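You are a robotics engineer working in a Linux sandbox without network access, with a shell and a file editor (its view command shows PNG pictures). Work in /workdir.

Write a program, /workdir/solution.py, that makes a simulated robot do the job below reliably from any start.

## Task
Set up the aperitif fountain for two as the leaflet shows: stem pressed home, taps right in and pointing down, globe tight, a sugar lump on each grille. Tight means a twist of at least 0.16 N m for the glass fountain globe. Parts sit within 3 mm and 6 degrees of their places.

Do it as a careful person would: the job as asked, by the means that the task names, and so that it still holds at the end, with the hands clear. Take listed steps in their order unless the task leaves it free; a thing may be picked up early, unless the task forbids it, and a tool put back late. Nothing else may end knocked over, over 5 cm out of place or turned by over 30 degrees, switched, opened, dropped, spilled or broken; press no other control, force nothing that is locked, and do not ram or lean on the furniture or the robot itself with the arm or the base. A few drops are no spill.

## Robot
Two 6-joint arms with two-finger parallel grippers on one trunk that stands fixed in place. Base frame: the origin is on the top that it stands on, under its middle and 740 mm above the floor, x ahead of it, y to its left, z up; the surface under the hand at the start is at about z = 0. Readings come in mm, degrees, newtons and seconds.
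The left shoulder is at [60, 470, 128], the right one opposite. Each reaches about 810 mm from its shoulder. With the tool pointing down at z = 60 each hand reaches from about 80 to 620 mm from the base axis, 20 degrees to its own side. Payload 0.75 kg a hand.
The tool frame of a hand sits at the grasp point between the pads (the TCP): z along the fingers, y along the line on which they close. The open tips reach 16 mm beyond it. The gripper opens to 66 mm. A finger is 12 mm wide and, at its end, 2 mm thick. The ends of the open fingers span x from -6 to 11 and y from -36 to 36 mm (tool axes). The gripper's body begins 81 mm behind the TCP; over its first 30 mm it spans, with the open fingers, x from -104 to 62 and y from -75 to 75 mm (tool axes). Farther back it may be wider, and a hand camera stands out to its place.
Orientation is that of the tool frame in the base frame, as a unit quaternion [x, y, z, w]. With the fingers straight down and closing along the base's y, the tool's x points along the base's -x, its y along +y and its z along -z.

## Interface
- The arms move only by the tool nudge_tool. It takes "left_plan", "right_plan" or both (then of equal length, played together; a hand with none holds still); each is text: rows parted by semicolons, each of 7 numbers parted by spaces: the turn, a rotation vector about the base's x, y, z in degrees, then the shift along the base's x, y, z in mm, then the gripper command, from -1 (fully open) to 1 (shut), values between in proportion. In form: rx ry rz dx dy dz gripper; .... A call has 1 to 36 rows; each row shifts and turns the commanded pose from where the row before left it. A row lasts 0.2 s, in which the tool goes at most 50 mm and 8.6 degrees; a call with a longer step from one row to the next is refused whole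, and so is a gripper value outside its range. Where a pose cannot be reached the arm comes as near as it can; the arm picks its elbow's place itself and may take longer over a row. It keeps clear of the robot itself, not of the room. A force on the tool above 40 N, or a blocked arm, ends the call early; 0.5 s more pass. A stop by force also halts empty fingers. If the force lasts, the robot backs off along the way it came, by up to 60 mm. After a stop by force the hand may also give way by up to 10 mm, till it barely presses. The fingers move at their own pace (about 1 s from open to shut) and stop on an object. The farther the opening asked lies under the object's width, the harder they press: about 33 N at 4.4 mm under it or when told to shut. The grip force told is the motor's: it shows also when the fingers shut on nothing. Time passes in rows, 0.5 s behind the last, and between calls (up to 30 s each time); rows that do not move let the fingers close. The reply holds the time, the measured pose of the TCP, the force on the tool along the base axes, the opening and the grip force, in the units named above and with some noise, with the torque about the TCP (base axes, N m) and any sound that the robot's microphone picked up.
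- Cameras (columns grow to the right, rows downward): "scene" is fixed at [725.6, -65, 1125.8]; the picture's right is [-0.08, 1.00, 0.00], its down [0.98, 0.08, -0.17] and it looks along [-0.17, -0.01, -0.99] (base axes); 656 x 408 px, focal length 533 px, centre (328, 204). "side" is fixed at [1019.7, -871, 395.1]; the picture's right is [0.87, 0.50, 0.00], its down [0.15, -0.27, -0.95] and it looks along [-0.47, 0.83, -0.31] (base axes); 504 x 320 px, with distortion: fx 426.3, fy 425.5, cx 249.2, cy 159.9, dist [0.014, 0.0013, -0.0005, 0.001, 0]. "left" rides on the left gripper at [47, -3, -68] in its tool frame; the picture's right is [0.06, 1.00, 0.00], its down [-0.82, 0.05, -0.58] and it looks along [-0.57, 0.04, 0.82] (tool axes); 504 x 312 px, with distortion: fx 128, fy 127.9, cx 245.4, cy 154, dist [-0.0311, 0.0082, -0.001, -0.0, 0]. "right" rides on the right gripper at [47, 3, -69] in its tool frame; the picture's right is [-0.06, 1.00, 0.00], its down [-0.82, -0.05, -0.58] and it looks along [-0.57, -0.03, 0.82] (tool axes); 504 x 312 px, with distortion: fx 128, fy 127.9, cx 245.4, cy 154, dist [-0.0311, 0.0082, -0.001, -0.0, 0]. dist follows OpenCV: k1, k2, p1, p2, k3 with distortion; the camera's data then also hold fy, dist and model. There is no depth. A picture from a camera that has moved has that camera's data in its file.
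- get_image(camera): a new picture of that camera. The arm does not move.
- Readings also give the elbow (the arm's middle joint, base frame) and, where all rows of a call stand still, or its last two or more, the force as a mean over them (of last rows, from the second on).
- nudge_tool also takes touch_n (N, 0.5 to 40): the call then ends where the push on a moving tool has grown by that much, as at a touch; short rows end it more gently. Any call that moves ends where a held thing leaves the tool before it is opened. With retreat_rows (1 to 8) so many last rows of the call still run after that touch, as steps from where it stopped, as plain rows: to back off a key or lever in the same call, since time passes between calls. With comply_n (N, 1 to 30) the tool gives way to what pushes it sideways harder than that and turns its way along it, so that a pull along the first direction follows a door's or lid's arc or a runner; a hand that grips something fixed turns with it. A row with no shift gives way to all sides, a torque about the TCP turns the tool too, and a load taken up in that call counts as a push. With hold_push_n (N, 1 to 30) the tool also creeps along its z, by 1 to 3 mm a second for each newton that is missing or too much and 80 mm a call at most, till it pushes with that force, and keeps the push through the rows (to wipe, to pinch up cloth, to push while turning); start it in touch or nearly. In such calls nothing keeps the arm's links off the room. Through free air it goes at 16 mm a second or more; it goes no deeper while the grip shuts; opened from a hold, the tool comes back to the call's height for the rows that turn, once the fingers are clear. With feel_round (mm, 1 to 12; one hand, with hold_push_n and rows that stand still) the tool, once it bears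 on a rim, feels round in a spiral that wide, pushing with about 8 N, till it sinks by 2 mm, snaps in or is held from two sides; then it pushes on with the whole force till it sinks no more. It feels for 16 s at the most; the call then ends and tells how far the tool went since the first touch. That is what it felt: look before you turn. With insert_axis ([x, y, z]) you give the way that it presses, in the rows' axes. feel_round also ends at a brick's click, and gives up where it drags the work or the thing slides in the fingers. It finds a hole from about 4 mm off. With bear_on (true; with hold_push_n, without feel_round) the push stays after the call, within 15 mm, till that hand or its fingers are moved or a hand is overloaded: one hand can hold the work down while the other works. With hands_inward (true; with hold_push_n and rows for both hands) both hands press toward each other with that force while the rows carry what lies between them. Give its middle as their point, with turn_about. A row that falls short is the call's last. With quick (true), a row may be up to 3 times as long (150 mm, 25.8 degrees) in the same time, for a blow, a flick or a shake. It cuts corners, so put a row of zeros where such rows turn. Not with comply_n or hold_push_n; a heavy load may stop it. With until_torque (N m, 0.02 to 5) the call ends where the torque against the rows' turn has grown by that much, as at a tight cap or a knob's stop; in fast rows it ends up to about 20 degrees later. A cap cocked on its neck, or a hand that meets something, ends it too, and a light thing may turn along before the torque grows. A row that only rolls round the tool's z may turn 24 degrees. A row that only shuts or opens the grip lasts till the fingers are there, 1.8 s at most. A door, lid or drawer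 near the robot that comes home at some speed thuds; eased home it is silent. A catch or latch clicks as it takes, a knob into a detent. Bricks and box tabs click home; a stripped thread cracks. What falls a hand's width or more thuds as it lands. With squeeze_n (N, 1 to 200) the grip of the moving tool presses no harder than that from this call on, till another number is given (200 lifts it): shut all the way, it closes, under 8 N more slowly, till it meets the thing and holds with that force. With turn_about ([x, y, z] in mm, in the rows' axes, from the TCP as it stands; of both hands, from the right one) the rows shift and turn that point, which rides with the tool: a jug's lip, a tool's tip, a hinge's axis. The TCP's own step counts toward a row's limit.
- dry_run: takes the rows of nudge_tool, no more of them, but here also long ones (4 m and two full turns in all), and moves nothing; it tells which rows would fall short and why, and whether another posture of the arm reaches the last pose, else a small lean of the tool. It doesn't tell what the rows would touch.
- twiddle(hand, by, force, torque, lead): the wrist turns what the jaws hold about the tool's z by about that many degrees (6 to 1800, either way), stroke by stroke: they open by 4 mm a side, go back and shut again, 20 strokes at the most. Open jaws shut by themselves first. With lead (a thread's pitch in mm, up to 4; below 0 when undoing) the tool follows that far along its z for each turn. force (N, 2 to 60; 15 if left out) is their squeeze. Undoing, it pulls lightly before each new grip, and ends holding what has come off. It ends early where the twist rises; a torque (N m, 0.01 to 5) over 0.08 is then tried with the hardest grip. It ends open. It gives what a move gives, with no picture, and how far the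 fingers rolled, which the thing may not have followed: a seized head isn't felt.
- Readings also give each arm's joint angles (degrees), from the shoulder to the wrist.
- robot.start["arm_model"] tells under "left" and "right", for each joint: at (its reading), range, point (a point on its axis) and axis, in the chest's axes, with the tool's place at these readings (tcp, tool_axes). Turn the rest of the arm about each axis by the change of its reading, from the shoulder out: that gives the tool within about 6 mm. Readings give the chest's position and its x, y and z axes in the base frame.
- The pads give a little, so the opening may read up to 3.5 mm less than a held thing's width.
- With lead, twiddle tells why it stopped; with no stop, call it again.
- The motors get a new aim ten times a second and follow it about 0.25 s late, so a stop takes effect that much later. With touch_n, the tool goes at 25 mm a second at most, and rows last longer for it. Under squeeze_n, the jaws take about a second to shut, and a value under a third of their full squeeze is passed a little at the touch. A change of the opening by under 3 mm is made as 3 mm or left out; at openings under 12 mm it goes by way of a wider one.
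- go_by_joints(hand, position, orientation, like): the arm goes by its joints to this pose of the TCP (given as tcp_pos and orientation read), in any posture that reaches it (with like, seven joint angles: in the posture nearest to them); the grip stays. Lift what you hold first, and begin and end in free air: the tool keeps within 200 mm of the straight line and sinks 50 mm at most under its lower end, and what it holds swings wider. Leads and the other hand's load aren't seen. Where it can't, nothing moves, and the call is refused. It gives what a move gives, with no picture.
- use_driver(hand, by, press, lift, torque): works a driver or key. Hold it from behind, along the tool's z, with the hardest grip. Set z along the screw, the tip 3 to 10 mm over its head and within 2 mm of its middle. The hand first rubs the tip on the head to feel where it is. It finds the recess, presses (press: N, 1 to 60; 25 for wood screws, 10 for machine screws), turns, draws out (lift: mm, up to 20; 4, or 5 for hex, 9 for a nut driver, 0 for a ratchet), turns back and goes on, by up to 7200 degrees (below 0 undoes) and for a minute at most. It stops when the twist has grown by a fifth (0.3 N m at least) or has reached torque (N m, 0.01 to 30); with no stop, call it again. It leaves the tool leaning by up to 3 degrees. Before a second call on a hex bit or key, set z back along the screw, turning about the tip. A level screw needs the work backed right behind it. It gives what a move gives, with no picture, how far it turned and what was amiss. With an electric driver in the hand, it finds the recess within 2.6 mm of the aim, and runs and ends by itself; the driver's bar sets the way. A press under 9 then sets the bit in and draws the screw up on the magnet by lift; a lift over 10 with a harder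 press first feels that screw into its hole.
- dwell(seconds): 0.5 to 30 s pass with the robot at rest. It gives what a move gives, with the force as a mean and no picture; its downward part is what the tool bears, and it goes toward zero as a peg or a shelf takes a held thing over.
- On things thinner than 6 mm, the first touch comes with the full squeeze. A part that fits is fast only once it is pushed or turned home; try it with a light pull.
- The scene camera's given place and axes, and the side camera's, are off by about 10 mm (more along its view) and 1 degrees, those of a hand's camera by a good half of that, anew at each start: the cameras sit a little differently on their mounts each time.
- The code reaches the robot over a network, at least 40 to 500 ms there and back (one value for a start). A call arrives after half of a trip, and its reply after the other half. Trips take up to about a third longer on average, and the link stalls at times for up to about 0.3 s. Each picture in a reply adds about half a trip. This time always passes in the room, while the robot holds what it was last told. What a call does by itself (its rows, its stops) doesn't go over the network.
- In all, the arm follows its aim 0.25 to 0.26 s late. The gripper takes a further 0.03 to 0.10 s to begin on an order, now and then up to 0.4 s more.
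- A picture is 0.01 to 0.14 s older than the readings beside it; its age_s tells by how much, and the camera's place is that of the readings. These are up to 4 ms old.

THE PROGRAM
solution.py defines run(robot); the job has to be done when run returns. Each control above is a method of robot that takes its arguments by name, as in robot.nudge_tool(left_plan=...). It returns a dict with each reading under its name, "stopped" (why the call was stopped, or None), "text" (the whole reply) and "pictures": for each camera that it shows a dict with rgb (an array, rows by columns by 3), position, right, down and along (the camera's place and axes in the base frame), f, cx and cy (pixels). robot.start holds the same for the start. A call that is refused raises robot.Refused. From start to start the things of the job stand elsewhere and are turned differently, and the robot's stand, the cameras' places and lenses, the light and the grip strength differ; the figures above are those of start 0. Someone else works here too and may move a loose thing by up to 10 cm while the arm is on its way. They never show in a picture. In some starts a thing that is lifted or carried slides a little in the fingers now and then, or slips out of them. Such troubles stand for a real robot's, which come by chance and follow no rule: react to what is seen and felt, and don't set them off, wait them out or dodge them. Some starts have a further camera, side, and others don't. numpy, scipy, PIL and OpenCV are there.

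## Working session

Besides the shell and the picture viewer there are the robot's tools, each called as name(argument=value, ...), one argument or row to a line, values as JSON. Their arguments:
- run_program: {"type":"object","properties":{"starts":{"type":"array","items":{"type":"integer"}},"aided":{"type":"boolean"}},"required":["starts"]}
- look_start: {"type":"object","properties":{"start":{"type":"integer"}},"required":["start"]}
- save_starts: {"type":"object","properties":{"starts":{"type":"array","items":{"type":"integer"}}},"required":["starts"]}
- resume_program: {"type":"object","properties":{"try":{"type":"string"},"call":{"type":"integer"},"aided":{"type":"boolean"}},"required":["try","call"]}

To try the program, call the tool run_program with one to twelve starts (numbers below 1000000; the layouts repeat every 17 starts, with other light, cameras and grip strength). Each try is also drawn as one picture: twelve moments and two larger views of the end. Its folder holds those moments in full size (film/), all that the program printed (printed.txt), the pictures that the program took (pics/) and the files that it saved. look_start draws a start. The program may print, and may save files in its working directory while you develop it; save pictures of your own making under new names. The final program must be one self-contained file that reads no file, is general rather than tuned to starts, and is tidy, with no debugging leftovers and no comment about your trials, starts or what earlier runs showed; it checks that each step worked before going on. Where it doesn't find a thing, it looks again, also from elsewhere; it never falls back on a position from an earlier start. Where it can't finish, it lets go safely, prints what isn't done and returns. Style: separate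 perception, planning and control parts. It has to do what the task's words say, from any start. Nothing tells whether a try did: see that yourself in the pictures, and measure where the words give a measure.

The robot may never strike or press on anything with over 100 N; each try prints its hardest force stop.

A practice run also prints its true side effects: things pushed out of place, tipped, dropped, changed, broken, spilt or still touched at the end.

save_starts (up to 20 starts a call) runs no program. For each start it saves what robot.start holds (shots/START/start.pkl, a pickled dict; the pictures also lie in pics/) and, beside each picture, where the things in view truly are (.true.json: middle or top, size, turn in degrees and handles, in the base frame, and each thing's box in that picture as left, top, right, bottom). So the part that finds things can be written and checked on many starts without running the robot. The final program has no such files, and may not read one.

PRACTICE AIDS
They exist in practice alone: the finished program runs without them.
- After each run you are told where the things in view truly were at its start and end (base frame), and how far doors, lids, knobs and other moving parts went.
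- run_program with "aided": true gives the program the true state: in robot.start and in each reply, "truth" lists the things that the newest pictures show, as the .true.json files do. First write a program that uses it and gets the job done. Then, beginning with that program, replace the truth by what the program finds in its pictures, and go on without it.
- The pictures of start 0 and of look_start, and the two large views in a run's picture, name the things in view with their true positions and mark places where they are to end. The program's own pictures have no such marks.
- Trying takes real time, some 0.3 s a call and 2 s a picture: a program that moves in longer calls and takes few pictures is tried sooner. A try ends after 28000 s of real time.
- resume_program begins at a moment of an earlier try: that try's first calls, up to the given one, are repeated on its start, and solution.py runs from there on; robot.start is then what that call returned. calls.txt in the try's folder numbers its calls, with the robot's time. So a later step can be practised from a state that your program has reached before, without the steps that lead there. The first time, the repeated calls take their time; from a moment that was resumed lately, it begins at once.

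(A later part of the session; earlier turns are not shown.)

```bash
cd /workdir && sed -n 261,700p src/12_job.py
```

```text
        hand.back_off()

    def make_way(self, hand, turns=np.eye(4)[None]):
        """Parks the other arm if a hand would come near it, as it goes through some turns and backs off."""
        space = Space(self.room, hand.side, self.room.bodies)
        poses = (turns @ hand.tool.pose())[:, None] @ shift(-np.outer([0, BACK_OFF / 2, BACK_OFF], Z))
        if space.slack(space.postures(poses), Tool.OPEN).min() < 8:
            self.park(OTHER[hand.side])

    def put_down(self, hand, part, goal=None):
        """Lays a held part down: in a pose, or else on any free spot."""
        if goal is None:
            goal, alike = plan_laying_down(self.room, hand.side, part)
            if goal is None:
                raise Trouble(f"there is no room for the {part.kind.name}")
            self.hold(hand, part, part.pose() @ alike)
        hand.travel(shift(25 * Z) @ goal @ inverse(part.local), 30)
        self.check_hold(hand, part)
        hand.glide(shift(7 * Z) @ goal @ inverse(part.local), 6)
        hand.press(shift(-6 * Z) @ goal @ inverse(part.local), Z, hand.pinch, 1.5)
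        self.let_go(hand, part, self.room.landmark(part.middle()))
        part.inspected = False

    def line_up(self, hand, part, seat, height, aside=0, tolerance=0.7):
        fit = FITS[part.kind]
        weights = (np.eye(3) - 0.75 * np.outer(fit.way, fit.way)) @ inverse(seat.pose())[:3, :3]
        hand.settle(seat.holding(part, height, aside), tolerance, apply(part.local, fit.tip), weights, 5)

    def watch(self, hand, part, seat, lines):
        """Brings the other hand's camera to see the mouth of a seat across some earlier lines of sight."""
        fit = FITS[part.kind]
        mouth = apply(seat.pose(), fit.tip + fit.way * (fit.depth + 8))
        own = mouth - place(self.room.cameras[hand.side].pose())
        lines.append(self.view(OTHER[hand.side], mouth, 115, [seat.way(), (lines or [own])[-1]], keep_off=22, but=part))

    def measure(self, hand, part, seat, lines):
        """Sees a held part and the plinth with both hands' cameras, if need be from elsewhere."""
        for left in (2, 1, 0):
            pictures = self.check_hold(hand, part, across=True)
            missing = [body for body in (part, self.plinth) if not any(picture.shows(body) for picture in pictures)]
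            if not missing:
                return
            if not left:
                raise Trouble(f"the {missing[0].kind.name} is not where it should be")
            self.watch(hand, part, seat, lines)

    def insert(self, hand, part, seat):
        """Tries places round the likeliest one till a part goes into its seat; tells whether it snapped in."""
        fit, lines = FITS[part.kind], []
        hand.travel(seat.holding(part, fit.depth + HOVER), 30)
        self.check_hold(hand, part)
        hand.glide(seat.holding(part, fit.depth + 11))
        for count, peck in enumerate(apply(frame(np.zeros(3), fit.way, Y), self.PECKS)):
            if count % 4 == 0:
                self.watch(hand, part, seat, lines)
            if count == 0:
                self.measure(hand, part, seat, lines)
                self.line_up(hand, part, seat, fit.depth + 5, tolerance=1.2)
            self.measure(hand, part, seat, lines)
            self.line_up(hand, part, seat, fit.depth + 3, peck)
            hand.press(seat.holding(part, fit.inside - 1.5, peck), seat.way(), apply(part.local, fit.tip), fit.probe, lead=2)
            if seat.height(part) < fit.inside:
                if fit.loose:
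                    self.centre(hand, part, seat, lines)
                elif self.press_home(hand, part, seat):
                    return True
                elif fit.deep:
                    hand.relax()
                    self.measure(hand, part, seat, lines)
                if seat.height(part) < fit.thread + 4 and norm(seat.aside(part)) < 3.5:
                    return False
            hand.relax()
            hand.glide(seat.holding(part, fit.depth + 7), 4)
            self.jolted(seat)
        raise Trouble(f"the {part.kind.name} does not go in")

    def centre(self, hand, part, seat, lines):
        """Holds a part that nothing guides just over the middle of its seat."""
        hand.relax()
        for _ in range(4):
            self.measure(hand, part, seat, lines)
            if norm(seat.aside(part)) < 0.7 and seat.height(part) < 2.5:
                break
            self.line_up(hand, part, seat, 1.2, tolerance=0.5)

    def jolted(self, seat):
        """Allows for what a touch may have done to the plinth and to a tap in its socket."""
        self.plinth.loosen([0.5, 0.5, 0, 0, 0, 0.3])
        if seat.host.kind is TAP:
            seat.host.loosen([0.3] * 3 + [0.7] * 3, seat.host.pose())

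    def press_home(self, hand, part, seat):
        """Pushes a part to the end of its seat; tells whether it snapped in."""
        fit = FITS[part.kind]
        hand.press(seat.holding(part, -fit.beyond, seat.aside(part)), seat.way(), apply(part.local, fit.tip), fit.force, lead=3)
        self.jolted(seat)
        return bool(hand.heard)

    def drag(self, transfer):
        """Slides the plinth over the table by its socket, bearing some of its weight, till it twists in the fingers."""
        hand, plinth, force = self.take(self.plinth, transfer), self.plinth, 5
        hand.push_point, hand.weight = hand.pinch, FITS[PLINTH].weight
        for _ in range(12):
            before, rest = plinth.pose(), difference(transfer.goal, plinth.pose()) * [1, 1, 0, 0, 0, 1]
            size = max(norm(rest[:2]), 2 * abs(rest[5]))
            if size < 7 or hand.tool.gap > transfer.width + 4.5:
                break
            step = rest * min(1, 25 / size)
            hand.push = force * rest[:3] / size
            hand.glide(flattened(nudged(before, step)) @ inverse(plinth.local), 8, free=False)
            plinth.loosen([1, 1, 1, 1, 1, 5], plinth.pose() @ shift(32 * Z))
            self.look(hand.side)
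            force += 3 * (distance(plinth.pose(), before)[0] < 0.6 * norm(step[:2]))
        self.release_plinth(hand)

    def release_plinth(self, hand):
        hand.weight = 0
        hand.relax()
        hand.set_jaws(opening_for(hand.tool.gap))
        self.plinth.reset(None, flattened(self.plinth.pose()), [4, 4, 0.3, 0.1, 0.1, 5])
        self.look(hand.side)
        hand.back_off()
        self.look(hand.side)

    def stroke(self, hand, seat, start, sweep, limits):
        """Turns a hand clockwise about a seat, till the twist passes the limit of a piece of the way or the grip slips.

        Gives the twists that were read, and the postures that lead back.
        """
        arc = hand.postures(seat.turns(sweep, 3) @ start)
        twists, gap = [], hand.tool.gap
        for first in range(1, len(arc) - 2, 3):
            hand.follow(arc[first:first + 3], 18, free=False)
            twists.append(hand.reply[hand.side + "_ft_torque"][2])
            if hand.tool.gap < gap - 2.5 or len(twists) > 1 and np.all(twists[-2:] > limits[len(twists) - 2:len(twists)]):
                break
        hand.relax()
        return np.array(twists), arc[3 * len(twists)::-1]

    def screw(self, globe, seat):
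        """Turns the globe down its stud, stroke by stroke, till it resists with more than the twist asked for.

        The first stroke is made with open fingers, to learn what the joints' friction adds to the twist.
        The grip is light, so that the fountain does not rock, and the other hand's camera watches the plinth.
        """
        at, choices = seat.pose() @ shift(3 * Z), grips(GLOBE)
        plans = {side: plan_stroke(Space(self.room, side, [globe], alone=True), at, choices.poses, 0 * Z, choices.costs) for side in SIDES}
        side = max(SIDES, key=lambda side: plans[side][1])
        hand, (grip, sweep) = self.hands[side], plans[side]
        if sweep < 27:
            raise Trouble("no hand can turn the globe")
        self.park(OTHER[side])
        hand.opening = Tool.OPEN
        hand.travel(at @ grip @ shift(-BACK_OFF * Z))
        self.room.suspect.append(Space(self.room, side).swept(seat.turns(sweep, 12) @ at @ grip))
        with contextlib.suppress(Trouble):
            self.view(OTHER[side], apply(at, 10 * Z), 150, [Z], keep_off=22, but=globe)
        self.room.suspect.clear()
        self.look(OTHER[side])
        free, shown, turned = [], [], 0
        while True:
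            globe.loosen([0.2, 0.2, 1, 0.2, 0.2, 0])
            self.look(side)
            start = seat.pose() @ shift(Z * seat.height(globe)) @ grip
            hand.glide(start, 25)
            hand.settle(start, 1.5)
            if free:
                hand.set_jaws(0, 13 + max(0, turned - 1250) / 40)
            limits = np.quantile(free, 0.3, 0) + TIGHT if free else np.full(sweep // 9, np.inf)
            twists, way_back = self.stroke(hand, seat, start, sweep, limits)
            hand.set_jaws(Tool.OPEN)
            turned += 9 * len(twists) * bool(free)
            excess = (twists - limits[:len(twists)])[-2:]
            tight = np.sum(excess > 0) == 2 and (seat.height(globe) < 2 or turned > 1000)
            if self.plinth_moved(OTHER[side], shown, 5 if excess.max() > -TIGHT / 2 else 1.5) or tight or turned > 2200:
                break
            free += [twists] * (len(twists) == len(limits))
            hand.follow(way_back, 30)
        self.make_way(hand)
        hand.back_off()
        if not tight:
            raise Trouble("the globe did not get tight")

    def plinth_moved(self, camera, shown, doubt):
        """Whether the plinth has left its place, which is in some doubt; shown lists how well a camera has shown it there."""
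        before = self.plinth.pose()
        self.plinth.loosen([doubt, doubt, 0, 0, 0, doubt])
        shown.append(self.look(camera).matches[self.plinth])
        return shown[-1] < 0.65 * shown[0] or distance(self.plinth.pose(), before)[0] > 5


class Job(Worker):
    """Does the steps of the leaflet in their order, checks each, and mends what goes wrong."""

    MOST_TROUBLES, MOST_MENDINGS, MOST_DRAGS = 16, 4, 4

    def __init__(self, robot):
        super().__init__(robot)
        self.plinth_placed = self.reviewed = False
        self.drags = 0

    def prepare(self):
        self.survey()
        for kind, host, places in STEPS:
            self.seats += [Seat(kind, body, local, FITS[kind].thread) for body in self.room.of_kind(host) for local in places]

    def place_plinth(self):
        self.drags += 1
        transfer = plan_plinth(self.room, self.plinth) if self.drags <= self.MOST_DRAGS else None
        if transfer:
            self.drag(transfer)
            if (self.plinth.match or 0) < 0.55:
                self.recover()
        self.plinth_placed = not transfer

    def choose(self, seats):
        """The part that is to go next toward one of the open seats of a step, that seat, and the transfer."""
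        parts = self.loose(seats[0].kind)
        for part in parts:
            if not part.inspected:
                self.locate(part)
        return plan_pairing(self.room, parts, seats)

    def fill(self, part, seat, transfer):
        """Takes a part to a seat, or lays it down where that is easier next time."""
        part.inspected = False
        if not transfer.side:
            raise Trouble(f"no hand can take the {part.kind.name} to its place")
        if transfer.detour:
            return self.put_down(self.lift(part, transfer), part, transfer.goal)
        hand = self.lift(part, transfer)
        seat.part = None
        cost, _, alike = plan_leaving(self.room, hand.side, part, seat.pose()[None], approach(seat))
        if cost > transfer.cost + 5:
            return self.put_down(hand, part)
        sweep = 0
        if part.kind is GLOBE:
            grip, sweep = plan_stroke(Space(self.room, hand.side, alone=True), seat.pose(), inverse(part.local)[None], approach(seat))
            alike = inverse(grip @ part.local) if sweep else alike
        self.hold(hand, part, part.pose() @ alike)
        snapped = self.insert(hand, part, seat)
        if sweep > 8:
            self.make_way(hand, seat.turns(min(sweep, 45), 9))
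            hand.push = -2 * Z
            self.stroke(hand, seat, hand.tool.pose(), min(sweep, 45), np.full(5, np.inf))
        self.leave(hand, part, seat, snapped)

    def leave(self, hand, part, seat, snapped=False):
        """Lets go of a part in its seat, and checks how it sits."""
        seat.part, part.inspected = part, True
        self.let_go(hand, part, seat.host)
        self.confirm(seat, snapped)

    def confirm(self, seat, snapped=False):
        """Checks from several sides how a part sits; the seat is done if it sits as it should."""
        part, fit, lines = seat.part, FITS[seat.kind], []
        lengthwise, tilt, spin = (0.3, 0.3, 0.3) if snapped else (2.5 if fit.deep else 0.4, 1, 2.5)
        sigma = np.where([*fit.way, *fit.way], [lengthwise] * 3 + [spin] * 3, [fit.play] * 3 + [tilt] * 3)
        part.reset(seat.host, seat.pose() @ shift(fit.way * seat.unscrewed), sigma, seat.pose())
        sightings, seat.done = 0, False
        for count, side in enumerate(SIDES * 2):
            if count > 1:
                lines.append(self.view(side, part.middle(), 100 + part.shape.radius, [Z, *lines], keep_off=22, but=part))
            sightings += self.look(side).shows(part)
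            if sightings > 1 and seat.holds(part):
                break
        if not sightings:
            seat.part, part.known, part.inspected = None, False, False
        elif seat.kind is KEY:
            self.gauge_spin(part, seat)
        seat.done = bool(sightings) and seat.holds(part) and not seat.unscrewed

    def gauge_spin(self, key, seat):
        """Sees from above how a key is turned, for it spins freely in its tap."""
        for side in SIDES if key.middle()[1] > 0 else SIDES[::-1]:
            self.park(OTHER[side])
            self.view(side, key.middle(), 100, keep_off=18, but=key, square_to=seat.pose()[:3, 0])
            views = [(self.look(side), self.room.blockers(side, key))]
            pose, match, _ = max((polish(KEY, key.pose() @ turn(Z, angle), views, SPUN) for angle in range(-90, 90, 6)), key=lambda fit: fit[2])
            if match > KEY.least_match + 0.05:
                return key.reset(seat.host, min(pose @ KEY.alike, key=lambda alike: distance(alike, seat.pose())[1]), SPUN / [1, 1, 1, 1, 1, 8])

    def review(self):
        """Looks over the fountain from both sides, and checks again the keys and each part that does not show in its place."""
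        seats, pictures, lines = [seat for seat in self.seats if seat.done], [], [Z]
        for seat in seats:
            play, spin = FITS[seat.kind].play, 3 * (seat.kind is LUMP)
            seat.part.loosen([1.2, 0, 0, 0, 0, 0] if seat.kind is TAP else [play, play, play / 3, play, play, spin], seat.pose())
        for side in SIDES:
            self.park(OTHER[side])
            lines.append(self.view(side, apply(self.plinth.pose(), 130 * Z), 170, lines, keep_off=30))
            pictures.append(self.look(side))
            if not any(pictures[-1].shows(body) for body in (self.plinth, seats[0].part)):
                raise Trouble("the fountain is not where it was")
        for seat in reversed(seats):
            if seat.kind is KEY or not (any(picture.shows(seat.part) for picture in pictures) and seat.holds(seat.part)):
                if not any(other.part and other.rests_on(seat) for other in self.seats):
                    self.confirm(seat)
        self.reviewed = True

    def mend(self, seat):
        """Goes on with a part that is in its seat but not home."""
        part, fit = seat.part, FITS[seat.kind]
        if seat.unscrewed and seat.holds(part):
            self.screw(part, seat)
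            seat.unscrewed, seat.done = 0, True
            return
        seat.mendings += 1
        if seat.mendings > 1:
            self.confirm(seat)
            if not seat.part or seat.holds(part):
                return
        if seat.mendings > self.MOST_MENDINGS:
            raise Trouble(f"the {part.kind.name} does not sit right")
        within = seat.height(part) < fit.inside and fit.deep and not fit.thread and norm(seat.aside(part)) < 3
        way = seat.way() * (3 if within else fit.depth + 9)
        transfer = plan_either(self.room, part, seat.pose(), way, way, loose=False)
        if not transfer.side:
            raise Trouble(f"no hand can get at the {part.kind.name}")
        if not within:
            return self.fill(part, seat, transfer)
        hand = self.take(part, transfer)
        self.leave(hand, part, seat, self.press_home(hand, part, seat))

    def empty(self, hand):
        """Lays down what a hand holds, or notes where it may have fallen."""
        hand.relax()
        part = self.room.held_by(hand.side)
        if part is self.plinth:
            self.release_plinth(hand)
        elif part and hand.tool.gap < 3:
            self.room.lay(part, shift(self.room.under(part.middle())) @ lying_poses(part.kind, 360)[0], self.GUESSED)
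            hand.weight, self.reviewed = 0, False
        elif part:
            self.park(OTHER[hand.side])
            seat = min((seat for seat in self.seats if seat.kind is part.kind), key=lambda seat: norm(seat.offset(part)))
            if seat.height(part) < FITS[part.kind].inside and norm(seat.aside(part)) < 3:
                return self.leave(hand, part, seat)
            if norm(seat.offset(part)) < norm(approach(seat)):
                hand.glide(shift(approach(seat) - seat.way() * seat.height(part)) @ hand.tool.pose(), 6, free=False)
            self.put_down(hand, part)
        elif hand.opening == 0:
            hand.set_jaws(Tool.OPEN)
            hand.back_off()

    def recover(self):
        """Empties the hands, takes them out of the way, and sees whether the plinth is where it was."""
        for hand in self.hands.values():
            self.empty(hand)
        self.park(*SIDES)
        self.plinth.loosen([3, 3, 0, 0, 0, 1.5])
        if self.look("scene").matches[self.plinth] < 0.5:
            self.find_plinth(self.outlooks())

    def advance(self):
        """Does the next thing that is to be done; tells whether there was any."""
        undone = [seat for seat in self.seats if not seat.done]
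        seats = [seat for seat in undone if seat.kind is undone[0].kind]
        begun = [seat for seat in seats if seat.part]
        if not self.plinth_placed:
            self.place_plinth()
        elif not self.reviewed and not begun and all(seat.kind is GLOBE for seat in seats):
            self.review()
        elif seats:
            self.reviewed = self.reviewed and seats[0].kind is GLOBE and not begun
            self.mend(begun[0]) if begun else self.fill(*self.choose(seats))
        else:
            return False
        return True

    def withdraw(self):
        """Leaves with empty hands: what cannot be laid on a free spot is lowered where it is."""
        for hand in self.hands.values():
            with contextlib.suppress(Trouble):
                self.empty(hand)
            part = self.room.held_by(hand.side)
            with contextlib.suppress(Trouble):
                if part:
                    hand.press(shift(-Z * apply(part.pose(), part.shape.hull)[:, 2].min()) @ hand.tool.pose(), Z, hand.pinch, 1.5, lead=8)
                    self.let_go(hand, part, None)
        for side in SIDES:
            with contextlib.suppress(Trouble):
                self.park(side)

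    def run(self):
        troubled = False
        for _ in range(self.MOST_TROUBLES):
            try:
                if not self.seats:
                    self.prepare()
                elif troubled:
                    self.recover()
                while self.advance():
                    pass
                break
            except Trouble as trouble:
                print(f"Trouble: {trouble}.")
                troubled = True
        self.withdraw()
        undone = [seat.kind.name for seat in self.seats if not seat.done] if self.seats else ["everything"]
        print("Not done: " + ", ".join(undone) + "." if undone else "The fountain is set up.")


def run(robot):
    Job(robot).run()
```

```bash
cd /workdir && cat src/11_hand.py src/04_parts2.py
```

```text
# ======================================================================================
# Control
# ======================================================================================

class Trouble(Exception):
    """A step did not go as planned."""


class Hand:
    """Drives one arm and its gripper.

    Friction gives each joint some play: the command has to lead by a certain angle before the joint
    follows. That lead is known roughly for either direction and is learned from every free move.
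    The joints are springs, so a further lead makes the hand push.
    """

    PARKED = np.array([0, -20, 100, 0, 90, 0.0])
    PLAY = np.array([0.14, 0.78, 0.42, 0.2, 0.22, 0.3])
    STIFFNESS = np.array([170, 270, 400, 62, 65, 10]) * RAD * 1000   # N mm for each degree

    def __init__(self, robot, room, side, pair):
        self.robot, self.room, self.side, self.pair = robot, room, side, pair
        self.tool = room.tools[side]
        self.linkage = self.tool.parent
        self.arm = self.linkage.arm
        self.command, self.command_sure = self.linkage.joints, False
        self.opening = Tool.OPEN
        self.pinch = np.zeros(3)                        # the point between the pads at which it holds
        self.roll = np.zeros(3)                         # the axis of a round piece that it holds, in that thing's axes
        self.match = 0.0                                # how well its camera has shown what it holds
        self.heard = ""
        self.learned = np.zeros((2, 6))
        self.weight = 0.0                               # of what it carries, in N
        self.push = np.zeros(3)                         # the force that it is to exert ...
        self.push_point = np.zeros(3)                   # ... at this point in the tool's axes
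        self.reply = robot.start

    def pads(self):
        """The tool's axes at the point between the pads."""
        return self.tool.pose() @ shift(self.pinch)

    def levers(self, joints, point):
        """How a point in the tool's axes moves with each joint, in mm for a radian, as columns."""
        motions = self.arm.joint_twists(joints) / RAD
        return motions[:3] + np.cross(motions[3:].T, apply(self.arm.tcp(joints), point)).T

    def leads(self, joints):
        """The leads at which the joints begin to move down and up, as two rows."""
        forearm, wrist, tcp = (self.levers(joints, p)[2] / 1000 for p in (
            apply(inverse(self.arm.tcp(joints)), place(self.arm.links(joints)[2])), -Z * self.arm.tool, np.zeros(3)))
        sag = forearm * [0, 1.2, 0, 0, 0, 0] + wrist * [0, 1.3, 0.3, 0, 0, 0] + tcp * [0, 1.0, 0.6, 2.7, 1.0, 0]
        play = self.PLAY + np.abs(sag) * [0, 0.3, 0.3, 0, 0, 0]
        load = self.push @ self.levers(joints, self.push_point) + self.weight * tcp * 1000
        return sag + load / self.STIFFNESS + np.outer([-1, 1], play) + self.learned

    def note(self, reply):
        """Takes in a reply; tells whether the robot stopped early, after which it commands both arms to where they are."""
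        self.reply = reply
        self.heard += str(reply.get("heard", ""))
        self.room.read(reply)
        for hand in self.pair.values() if reply["stopped"] else ():
            hand.command, hand.command_sure = hand.linkage.joints, False
        if "left the tool" in reply["text"]:
            raise Trouble("a thing slipped out of the fingers")
        if "out of reach" in reply["text"]:
            self.command_directly(self.linkage.joints)
            raise Trouble(f"the {self.side} hand cannot reach that far")
        return bool(reply["stopped"])

    def command_directly(self, joints):
        """Lets the robot itself go to a posture, which also tells its exact command."""
        pose = self.arm.tcp(joints)
        self.command, self.command_sure = joints, False
        with contextlib.suppress(self.robot.Refused):
            self.command_sure = not self.note(self.robot.go_by_joints(
                hand=self.side, position=place(pose).tolist(), like=np.insert(joints, 2, 0).tolist(),
                orientation=Rotation.from_matrix(pose[:3, :3]).as_quat().tolist()))

    def send(self, commands, **options):
        """Plays joint commands, one a row; tells whether the robot stopped early."""
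        commands = np.vstack([self.command, commands])
        poses = self.arm.tcp(commands)
        far, turned = distance(poses[1:], poses[:-1])
        parts = 1 + np.maximum(far / 46, turned / 8).astype(int)
        commands = np.vstack([np.linspace(a, b, n + 1)[1:] for a, b, n in zip(commands, commands[1:], parts)])
        grip = 1 - 2 * self.opening / Tool.OPEN
        for first in range(0, len(commands), 36):
            poses = self.arm.tcp(np.vstack([self.command, commands[first:first + 36]]))
            rows = np.roll(difference(poses[1:], poses[:-1]), 3, 1)
            plan = "; ".join(" ".join(f"{value:.4f}" for value in (*row, grip)) for row in rows)
            try:
                reply = self.robot.nudge_tool(**{self.side + "_plan": plan}, **options)
            except self.robot.Refused as refusal:
                raise Trouble(f"the robot refused a move ({refusal})") from None
            if self.note(reply):
                return True
            self.command = commands[first:first + 36][-1]
        return False

    def follow(self, path, speed, free=True, **options):
        """Moves the true joints along a path at that many mm a row, easing in and out.

        After a free move the command eases back into the play, so that the joints do not creep on.
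        """
        start = self.linkage.joints
        path = np.vstack([start, np.asarray(path) - self.linkage.offsets])
        poses = self.arm.tcp(path)
        lengths = np.maximum(distance(poses[1:], poses[:-1])[0], norm(np.diff(path, axis=0) * [9, 9, 7, 5, 5, 4]))
        marks = np.concatenate([[0], np.cumsum(lengths + 1e-6)])
        count = 1 + int(marks[-1] / speed + 0.7)
        paces = np.minimum(1, np.minimum(np.arange(count) + 1, count - np.arange(count)) / 2.5)
        targets = np.stack([np.interp(np.cumsum(paces) / paces.sum() * marks[-1], marks, q) for q in path.T], 1)
        down, up = self.leads(start)
        lean = np.clip((self.command - start - down) / np.maximum(up - down, 0.1), 0, 1)
        commands, run = [], np.zeros(6)
        for target, step in zip(targets, np.diff(np.vstack([start, targets]), axis=0)):
            lean = np.clip(lean + step / 0.04, 0, 1)
            run = np.where(run * step > 0, run + step, step)
            down, up = self.leads(target)
            commands.append(target + down + lean * (up - down))
        aim = commands[-1]
        if free:
            commands += [aim, aim, aim + (0.5 - lean) * (up - down) * [0, 0.6, 0.5, 0, 0, 0]]
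        stopped = self.send(commands, **options)
        if free and not stopped:
            self._learn(aim, run)
        return stopped

    def _learn(self, aim, run):
        """Moves the leads of the direction in which each joint last ran toward those that it needed."""
        surplus = np.clip(aim - self.linkage.joints - self.leads(self.linkage.joints), -0.7, 0.7)
        news = np.where(np.outer([-1, 1], run) > 0.1, surplus * [0.35, 0.5, 0.3, 0.2, 0.2, 0.2], 0)
        self.learned += news + 0.4 * news[::-1]
        middle, half = self.learned.mean(0), np.diff(self.learned, axis=0)[0] / 2
        self.learned = middle + np.outer([-1, 1], np.clip(half, -0.5 * self.PLAY, 0.6 * self.PLAY))

    def postures(self, poses):
        """The true joint angles that bring the true TCP to each of some poses in turn."""
        like = self.linkage.joints + self.linkage.offsets
        path = self.arm.nearest(inverse(self.linkage.stand) @ poses @ inverse(self.linkage.rest @ self.tool.local), like)
        if not np.abs(np.diff(np.vstack([like, path]), axis=0)).max() < 25:
            raise Trouble(f"the {self.side} hand cannot reach that far")
        return path

    def glide(self, goal, speed=12, **options):
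        """Moves the TCP straight to a pose."""
        now = self.tool.pose()
        far, turned = distance(goal, now)
        shares = np.linspace(0, 1, 2 + int(far / 8 + turned / 3))[1:]
        return self.follow(self.postures(nudged(now, np.outer(shares, difference(goal, now)))), speed, **options)

    def travel(self, goal, speed=40):
        """Goes round all that is in the way to a pose of the TCP, or to a posture; if need be by way of where it parks."""
        space, gap = Space(self.room, self.side), max(self.tool.gap, self.opening)
        posture, parked = goal if goal.ndim == 1 else space.postures(goal), self.PARKED + self.linkage.offsets
        path = space.route([space.joints, posture], gap) or space.route([space.joints, parked, posture], gap)
        if not path:
            raise Trouble(f"the {self.side} hand finds no way")
        if self.follow(path, speed) or f"{self.side} forearm leant" in self.reply["text"]:
            raise Trouble(f"the {self.side} arm met something on its way")
        if not self.command_sure and space.slack(posture, self.tool.gap, True) > 15:
            self.command_directly(self.command)

    def settle(self, goal, tolerance, point=np.zeros(3), weights=np.eye(3), tries=4):
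        """Corrects the pose till a point in the tool's axes misses by less than the tolerance; gives the miss.

        The shoulder, which has most play, is left out of corrections that hardly need it.
        """
        for left in range(tries, -1, -1):
            now, joints = self.tool.pose(), self.linkage.joints + self.linkage.offsets
            miss = np.concatenate([weights @ (apply(goal, point) - apply(now, point)), 0.4 * difference(goal, now)[3:]])
            if norm(miss) < tolerance or not left:
                return norm(miss)
            rows = np.vstack([weights @ self.levers(joints, point) * RAD, 0.4 * self.arm.joint_twists(joints)[3:] / RAD])
            step = np.linalg.solve(rows.T @ rows + 0.002 * np.eye(6), rows.T @ miss)
            rows[:, 1] = 0
            without = np.linalg.solve(rows.T @ rows + 0.002 * np.eye(6), rows.T @ miss)
            if self.follow([joints + (without if norm(rows @ without - miss) < 0.6 * tolerance else step)], 6):
                raise Trouble(f"the {self.side} hand met something")

    def press(self, goal, way, point, most, force=0.0, lead=2.5):
        """Feels its way to a pose from the side of way, pushing harder where it sticks, up to some force.

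        It ends early at a sound. Gives how far a point in the tool's axes still is from its goal.
        """
        def height():
            return (apply(self.tool.pose(), point) - apply(goal, point)) @ way

        self.push_point, self.heard, gap = point, "", self.tool.gap
        for _ in range(30):
            before = height()
            if before < 0.3 or self.heard:
                break
            self.push = -force * way
            stopped = self.glide(shift(way * (before - lead)) @ goal, 3, free=False)
            if not self.heard and (stopped or abs(self.tool.gap - gap) > 2.5):
                raise Trouble(f"what the {self.side} hand pressed jammed or came loose in its fingers")
            if before - height() < 0.6:
                if force >= most:
                    break
                force = min(force + max(1.5, most / 6), most)
        return height()

    def back_off(self):
        self.glide(self.tool.pose() @ shift(-BACK_OFF * Z), 8, free=False)

    def relax(self):
        """Stops pushing and stays where it is."""
        self.push = np.zeros(3)
        easy = self.linkage.joints + self.leads(self.linkage.joints).mean(0)
        self.send([(self.command + easy) / 2, easy])

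    def set_jaws(self, opening, squeeze=200):
        self.opening = opening
        self.send([self.command], squeeze_n=squeeze)
        for _ in range(3):
            if opening < 1 and self.reply[self.side + "_gripper_force"] > 1 or abs(self.tool.gap - opening) < 2.5:
                break
            self.send([self.command] * 2)


SLAB, SOCKET_TOP, RING_X, BOARD_TOP = 19.5, 38.0, 70.0, 8.0
HEAD_END, HEAD_TOP, TAP_HEIGHT, BARREL_X = 22.0, 155.8, 144.0, 48.0


def plinth_shape():
    shape = Shape(2.0).prism(rounded(250, 120, (45, 29)), 0, SLAB).box(33.8, 27.4, SLAB, SOCKET_TOP)
    shape.mouth(rectangle(21, 15), shift(Z * SOCKET_TOP))
    for side in (1, -1):
        shape.turned([(0, SLAB), (28.8, SLAB), (28.1, 24.4), (0, 24.4)], shift(X * side * RING_X))
        shape.mouth(circle(25.1, 40), shift([side * RING_X, 0, 24.4]))
    return shape


def board_shape(side):
    """The board for the stem (side 1) or for the globe (side -1) with the holders on it."""
    shape = Shape(3.0).box(290, 270, 0, BOARD_TOP).box(9.5, 19.6, BOARD_TOP, 29, shift([-36.7 * side, -25, 0]))
    for x in (20, 90):
        shape.turned([(11, BOARD_TOP), (11, 22), (0, 22)], shift([x * side, -25, 0]))
    if side > 0:
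        return shape.box(34, 28, BOARD_TOP, 21.5, shift([-30, 70, 0]))
    return shape.turned([(26, BOARD_TOP), (26, 13.7), (0, 13.7)], shift(65 * Y))


def leaflet_shape():
    """The leaning card, from the middle of its lower edge; x points out of its face."""
    shape = Shape(8.0, bevels=apply(turn(Y, -27), SPOKES)).box(4, 420, 0, 297, turn(Y, -27) @ shift(-2 * X))
    return shape.solid([(x, y, z) for y in (-210, 210) for x, z in ((-5, 0), (-140, 262), (-195, 0))], opaque=False)


def stem_shape():
    shape = Shape(1.5).box(20, 13.4, 2, 18.2).box(2 * HEAD_END, 24.8, 132.2, HEAD_TOP)
    shape.turned([(0, 18.2), (17, 18.2), (17, 22.4), (7.5, 30.3), (8, 40), (12.4, 55.2), (7.15, 86.6),
                  (7.25, 100), (7.05, 117.5), (12, 132.2)]).turned([(5, HEAD_TOP), (5, 167), (0, 167)])
    for side in (1, -1):
        shape.mouth(rectangle(11.7, 11.7), frame([side * HEAD_END, 0, TAP_HEIGHT], side * X, Z))
    return shape


def glass_shape():
    """Its tint changes at the edge of the foot, in the bowl's wall, round the bowl's bottom, and at both edges of the brim."""
    shape = Shape(1.5, shade=1, glassy=True)
    shape.turned([(0, 0), (24, 0), (24, 4), (9.4, 14.8), (20.3, 30), (25.8, 61), (25.9, 82), (0, 82)], opaque=False)
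    shape.surface([(0, 0), (24, 0), (24, 4), (8, 15.5)]).surface([(8, 15.5), (17.6, 30.5), (23.2, 61), (24, 72), (25.3, 82)])
    return shape.surface([(9.3, 23.9), (8.3, 22), (9.3, 20.1)]).surface([(25.9, 81.9), (25.9, 82), (23.5, 82), (23.5, 81.9)])


def grille_shape():
    shape = Shape(1.5).turned([(0, 0), (20, 0), (20, 7), (29.2, 7), (29.2, 10)])
    return shape.wall(27.8, 29.2, 10, 16, opaque=False).surface([(29.2, 10), (29.2, 16), (27.8, 16)])


def tap_shape():
    """From the face of its collar, with x along the pipe."""
    pipe, barrel = frame(np.zeros(3), X, Y), shift(X * BARREL_X)
    shape = Shape(1.0).box(10, 10, -17.3, 0, pipe).turned([(0, 0), (8.8, 0), (8.8, 2.2), (5.65, 2.2), (5.65, 39)], pipe)
    shape.turned([(0, -20.7), (3, -20.7), (4.7, -8.7), (10, -8.7), (10, 12.3), (0, 12.3)], barrel)
    return shape.mouth(circle(6, 16), barrel @ shift(12.3 * Z))


def key_shape():
    """Its thin collar is in the fingers' way, but is no help in seeing it."""
    shape = Shape(1.0).box(27, 4.2, 21, 29.5).turned([(0, 0), (2.7, 0), (4, 2), (4, 16.7), (7, 16.7), (7, 30), (0, 30)])
    return shape.solid(np.vstack([circle(8.5, 12) + z * Z for z in (15, 16.7)]), opaque=False)


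def globe_shape():
    """Its foot can be seen through the glass and through the collar."""
    shape = Shape(2.0).turned([(0, 0), (19, 0), (19, 14), (0, 14)]).mouth(circle(5.5, 16), shift(14 * Z))
    shape.turned([(19, 14), (34.8, 22.7), (46.3, 36.2), (50, 51.8), (46.3, 67.5), (37, 78.7), (28, 86)], opaque=False)
    shape.turned([(0, 86), (28, 86), (28, 104), (0, 104)], opaque=False).wall(24, 27, 86, 104, opaque=True)
    return shape.mouth(circle(23.3, 40), shift(104 * Z))


@dataclasses.dataclass
class Pinch:
    """A place where the pads can shut on a thing."""
    middle: np.ndarray
    axis: np.ndarray            # along which they shut
    width: float
    cost: float = 0
    roll: tuple = (0, 0, 0)     # the axis of a round piece


def around(middle, axis, first, width, cost, angles):
    """Pinches across a round piece, with the closing axis turned from the first by some angles."""
    return [Pinch(middle, apply(turn(axis, angle), first), width, cost, axis) for angle in angles]


HALF_TURN, ROUND = turn(Z, [0, 180]), turn(Z, np.arange(0, 360, 15))

PLINTH = Kind("plinth", plinth_shape(), "pale", 0.33, pinches=[Pinch(32 * Z, X, 33.8), Pinch(32 * Z, Y, 27.4)])
BOARDS = (Kind("stem board", board_shape(1), "blue"), Kind("globe board", board_shape(-1), "blue"))
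LEAFLET = Kind("leaflet", leaflet_shape(), "pale")
STEM = Kind("stem", stem_shape(), "pale", 0.35, [Y], [X, Z], alike=HALF_TURN,
            pinches=around(101 * Z, Z, X, 14.4, 0, range(0, 180, 15)) + [Pinch(144 * Z, X, 44, 0.7), Pinch(144 * Z, Y, 24.8, 0.7)])
GLASS = Kind("glass", glass_shape(), "green", 0.22, [Z], [leaning(15), X], [Pinch(69 * Z, Y, 51.7)], ROUND)
GRILLE = Kind("grille", grille_shape(), "pale", 0.42, [Z], [leaning(17)], [Pinch(12 * Z, Y, 58.4)], ROUND)
LUMP = Kind("sugar lump", Shape(1.5).box(27, 18, -5.8, 5.8), "pale", 0.45, [Z], [Y, X],
            [Pinch(3.5 * Z, Y, 18), Pinch(3.5 * Z, X, 27, 0.2)], turn([0 * Z, X, Y, Z], 180))
TAP = Kind("tap", tap_shape(), "brass", 0.35, [Y, -Y, leaning(15)], [Z, -Z],
           around(23 * X, X, Y, 11.3, 0.2, range(0, 180, 15))
           + [pinch for angle in range(-45, 46, 15) for pinch in around([BARREL_X, 0, 1.5], Z, Y, 20, (angle / 42) ** 2, [angle])])
KEY = Kind("key", key_shape(), "dark", 0.33, [[0.3, 1, 0], [-0.3, 1, 0]], [Z, Y, -Z], alike=HALF_TURN,
           pinches=around(24 * Z, Z, Y, 14, 0, (-15, 0, 15)) + [Pinch(25.2 * Z, X, 27, 0.3)] + around(8 * Z, Z, Y, 8, 2, range(0, 180, 30)))
GLOBE = Kind("globe", globe_shape(), "green", 0.42, [Z, leaning(55)], [leaning(103), leaning(113)], [Pinch(96 * Z, Y, 56)], ROUND)
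FLAT = (PLINTH, *BOARDS)


@dataclasses.dataclass
class Fit:
    """How a kind of part is handled and goes into its seat."""
    way: np.ndarray     # out of the seat, in the part's axes
    tip: np.ndarray     # the point that goes in first
    depth: float        # how far it goes in
    inside: float       # how near to home it has to get to be surely past the seat's mouth
    play: float         # how far off the middle it can sit there
    probe: float        # the push with which it seeks the mouth, in N
    force: float        # the most push with which it goes home, in N
    squeeze: float      # in N
    weight: float       # in N
    thread: float = 0   # the last part of the way, which it has to be screwed
    beyond: float = 5   # how far past home the hand may press

    @property
    def deep(self):
        return self.depth > 10

    @property
    def loose(self):
        return self.play > 1


FITS = {STEM: Fit(Z, 2 * Z, 16, 12.5, 0.3, 4.5, 30, 200, 1.5),
        GLASS: Fit(Z, 0 * Z, 5, 2.5, 0.8, 3, 1.5, 18, 0.8),
        GRILLE: Fit(Z, 0 * Z, 7, 3.5, 1.5, 1.5, 1.5, 15, 0.3),
        LUMP: Fit(Z, -5.8 * Z, 3, 3.5, 1.5, 1.5, 0, 8, 0),
        TAP: Fit(X, -17.3 * X, 17.3, 13.5, 0.5, 3, 6, 200, 0.4, beyond=1.6),
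        KEY: Fit(Z, 0 * Z, 15.5, 12, 0.4, 3, 12, 200, 0.1),
        GLOBE: Fit(Z, 0 * Z, 11, 8, 0.3, 1.5, 1.5, 200, 2, thread=6),
        PLINTH: Fit(Z, 0 * Z, 0, 0, 0, 0, 0, 200, 6)}
TIGHT = 0.2     # the twist that makes the globe tight with some to spare, in N m


@dataclasses.dataclass(eq=False)
class Seat:
    """A place for a kind of part on the thing that takes it."""
    kind: Kind
    host: object
    local: np.ndarray
    unscrewed: float = 0    # how much of the way is still to be screwed
    part: object = None     # the part that is in it
    done: bool = False      # whether that has been seen to sit right
    mendings: int = 0       # how often it had to be put right

    def pose(self):
        return self.host.pose() @ self.local

    def way(self):
        """The direction out of it."""
        return self.pose()[:3, :3] @ FITS[self.kind].way

    def turns(self, sweep, step):
        """Turns about it, clockwise and in steps, up to some angle."""
        return turn_about(place(self.pose()), self.way(), -np.arange(0, sweep + 1.0, step))

    def offset(self, part):
        """Where the tip of a part is from its place, in the seat's axes."""
        tip = FITS[self.kind].tip
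        return apply(inverse(self.pose()) @ part.pose(), tip) - tip

    def height(self, part):
        """How far a part still has to go in."""
        return self.offset(part) @ FITS[self.kind].way

    def aside(self, part):
        return self.offset(part) - self.height(part) * FITS[self.kind].way

    def holds(self, part):
        """Whether a part sits within the limits of the task, leaving aside what has to be screwed.

        Till it has been put right twice, it has to be well within them.
        """
        share = 0.76 if self.mendings < 3 else 1
        off = distance(part.pose(), self.pose())[1] if self.kind.alike is not ROUND else angle_between(part.pose()[:3, 2], self.way())
        return norm(self.aside(part)) < 3 * share and self.height(part) - self.unscrewed < 2 * share and off < 6 * share ** 1.3

    def rests_on(self, other):
        """Whether its part stands on that of another seat."""
        return self.host is other.host and norm((place(self.local) - place(other.local))[:2]) < 1 and self.local[2, 3] > other.local[2, 3]

    def holding(self, part, height, aside=0):
        """The TCP that holds a part, as it lies in the fingers, at some height before its place."""
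        return self.pose() @ shift(FITS[self.kind].way * height + aside) @ inverse(part.local)


# The leaflet's steps in their order: the part, the kind of thing that takes it, and its places on each of those.
STEPS = ((STEM, PLINTH, [shift(20.3 * Z)]),
         (GLASS, PLINTH, shift([[RING_X, 0, SLAB], [-RING_X, 0, SLAB]])),
         (GRILLE, PLINTH, shift([[RING_X, 0, 94.5], [-RING_X, 0, 94.5]])),
         (LUMP, PLINTH, shift([[RING_X, 0, 110], [-RING_X, 0, 110]])),
         (TAP, STEM, HALF_TURN @ shift([HEAD_END, 0, TAP_HEIGHT])),
         (KEY, TAP, [shift([BARREL_X, 0, -3.2])]),
         (GLOBE, STEM, [shift(HEAD_TOP * Z)]))
```

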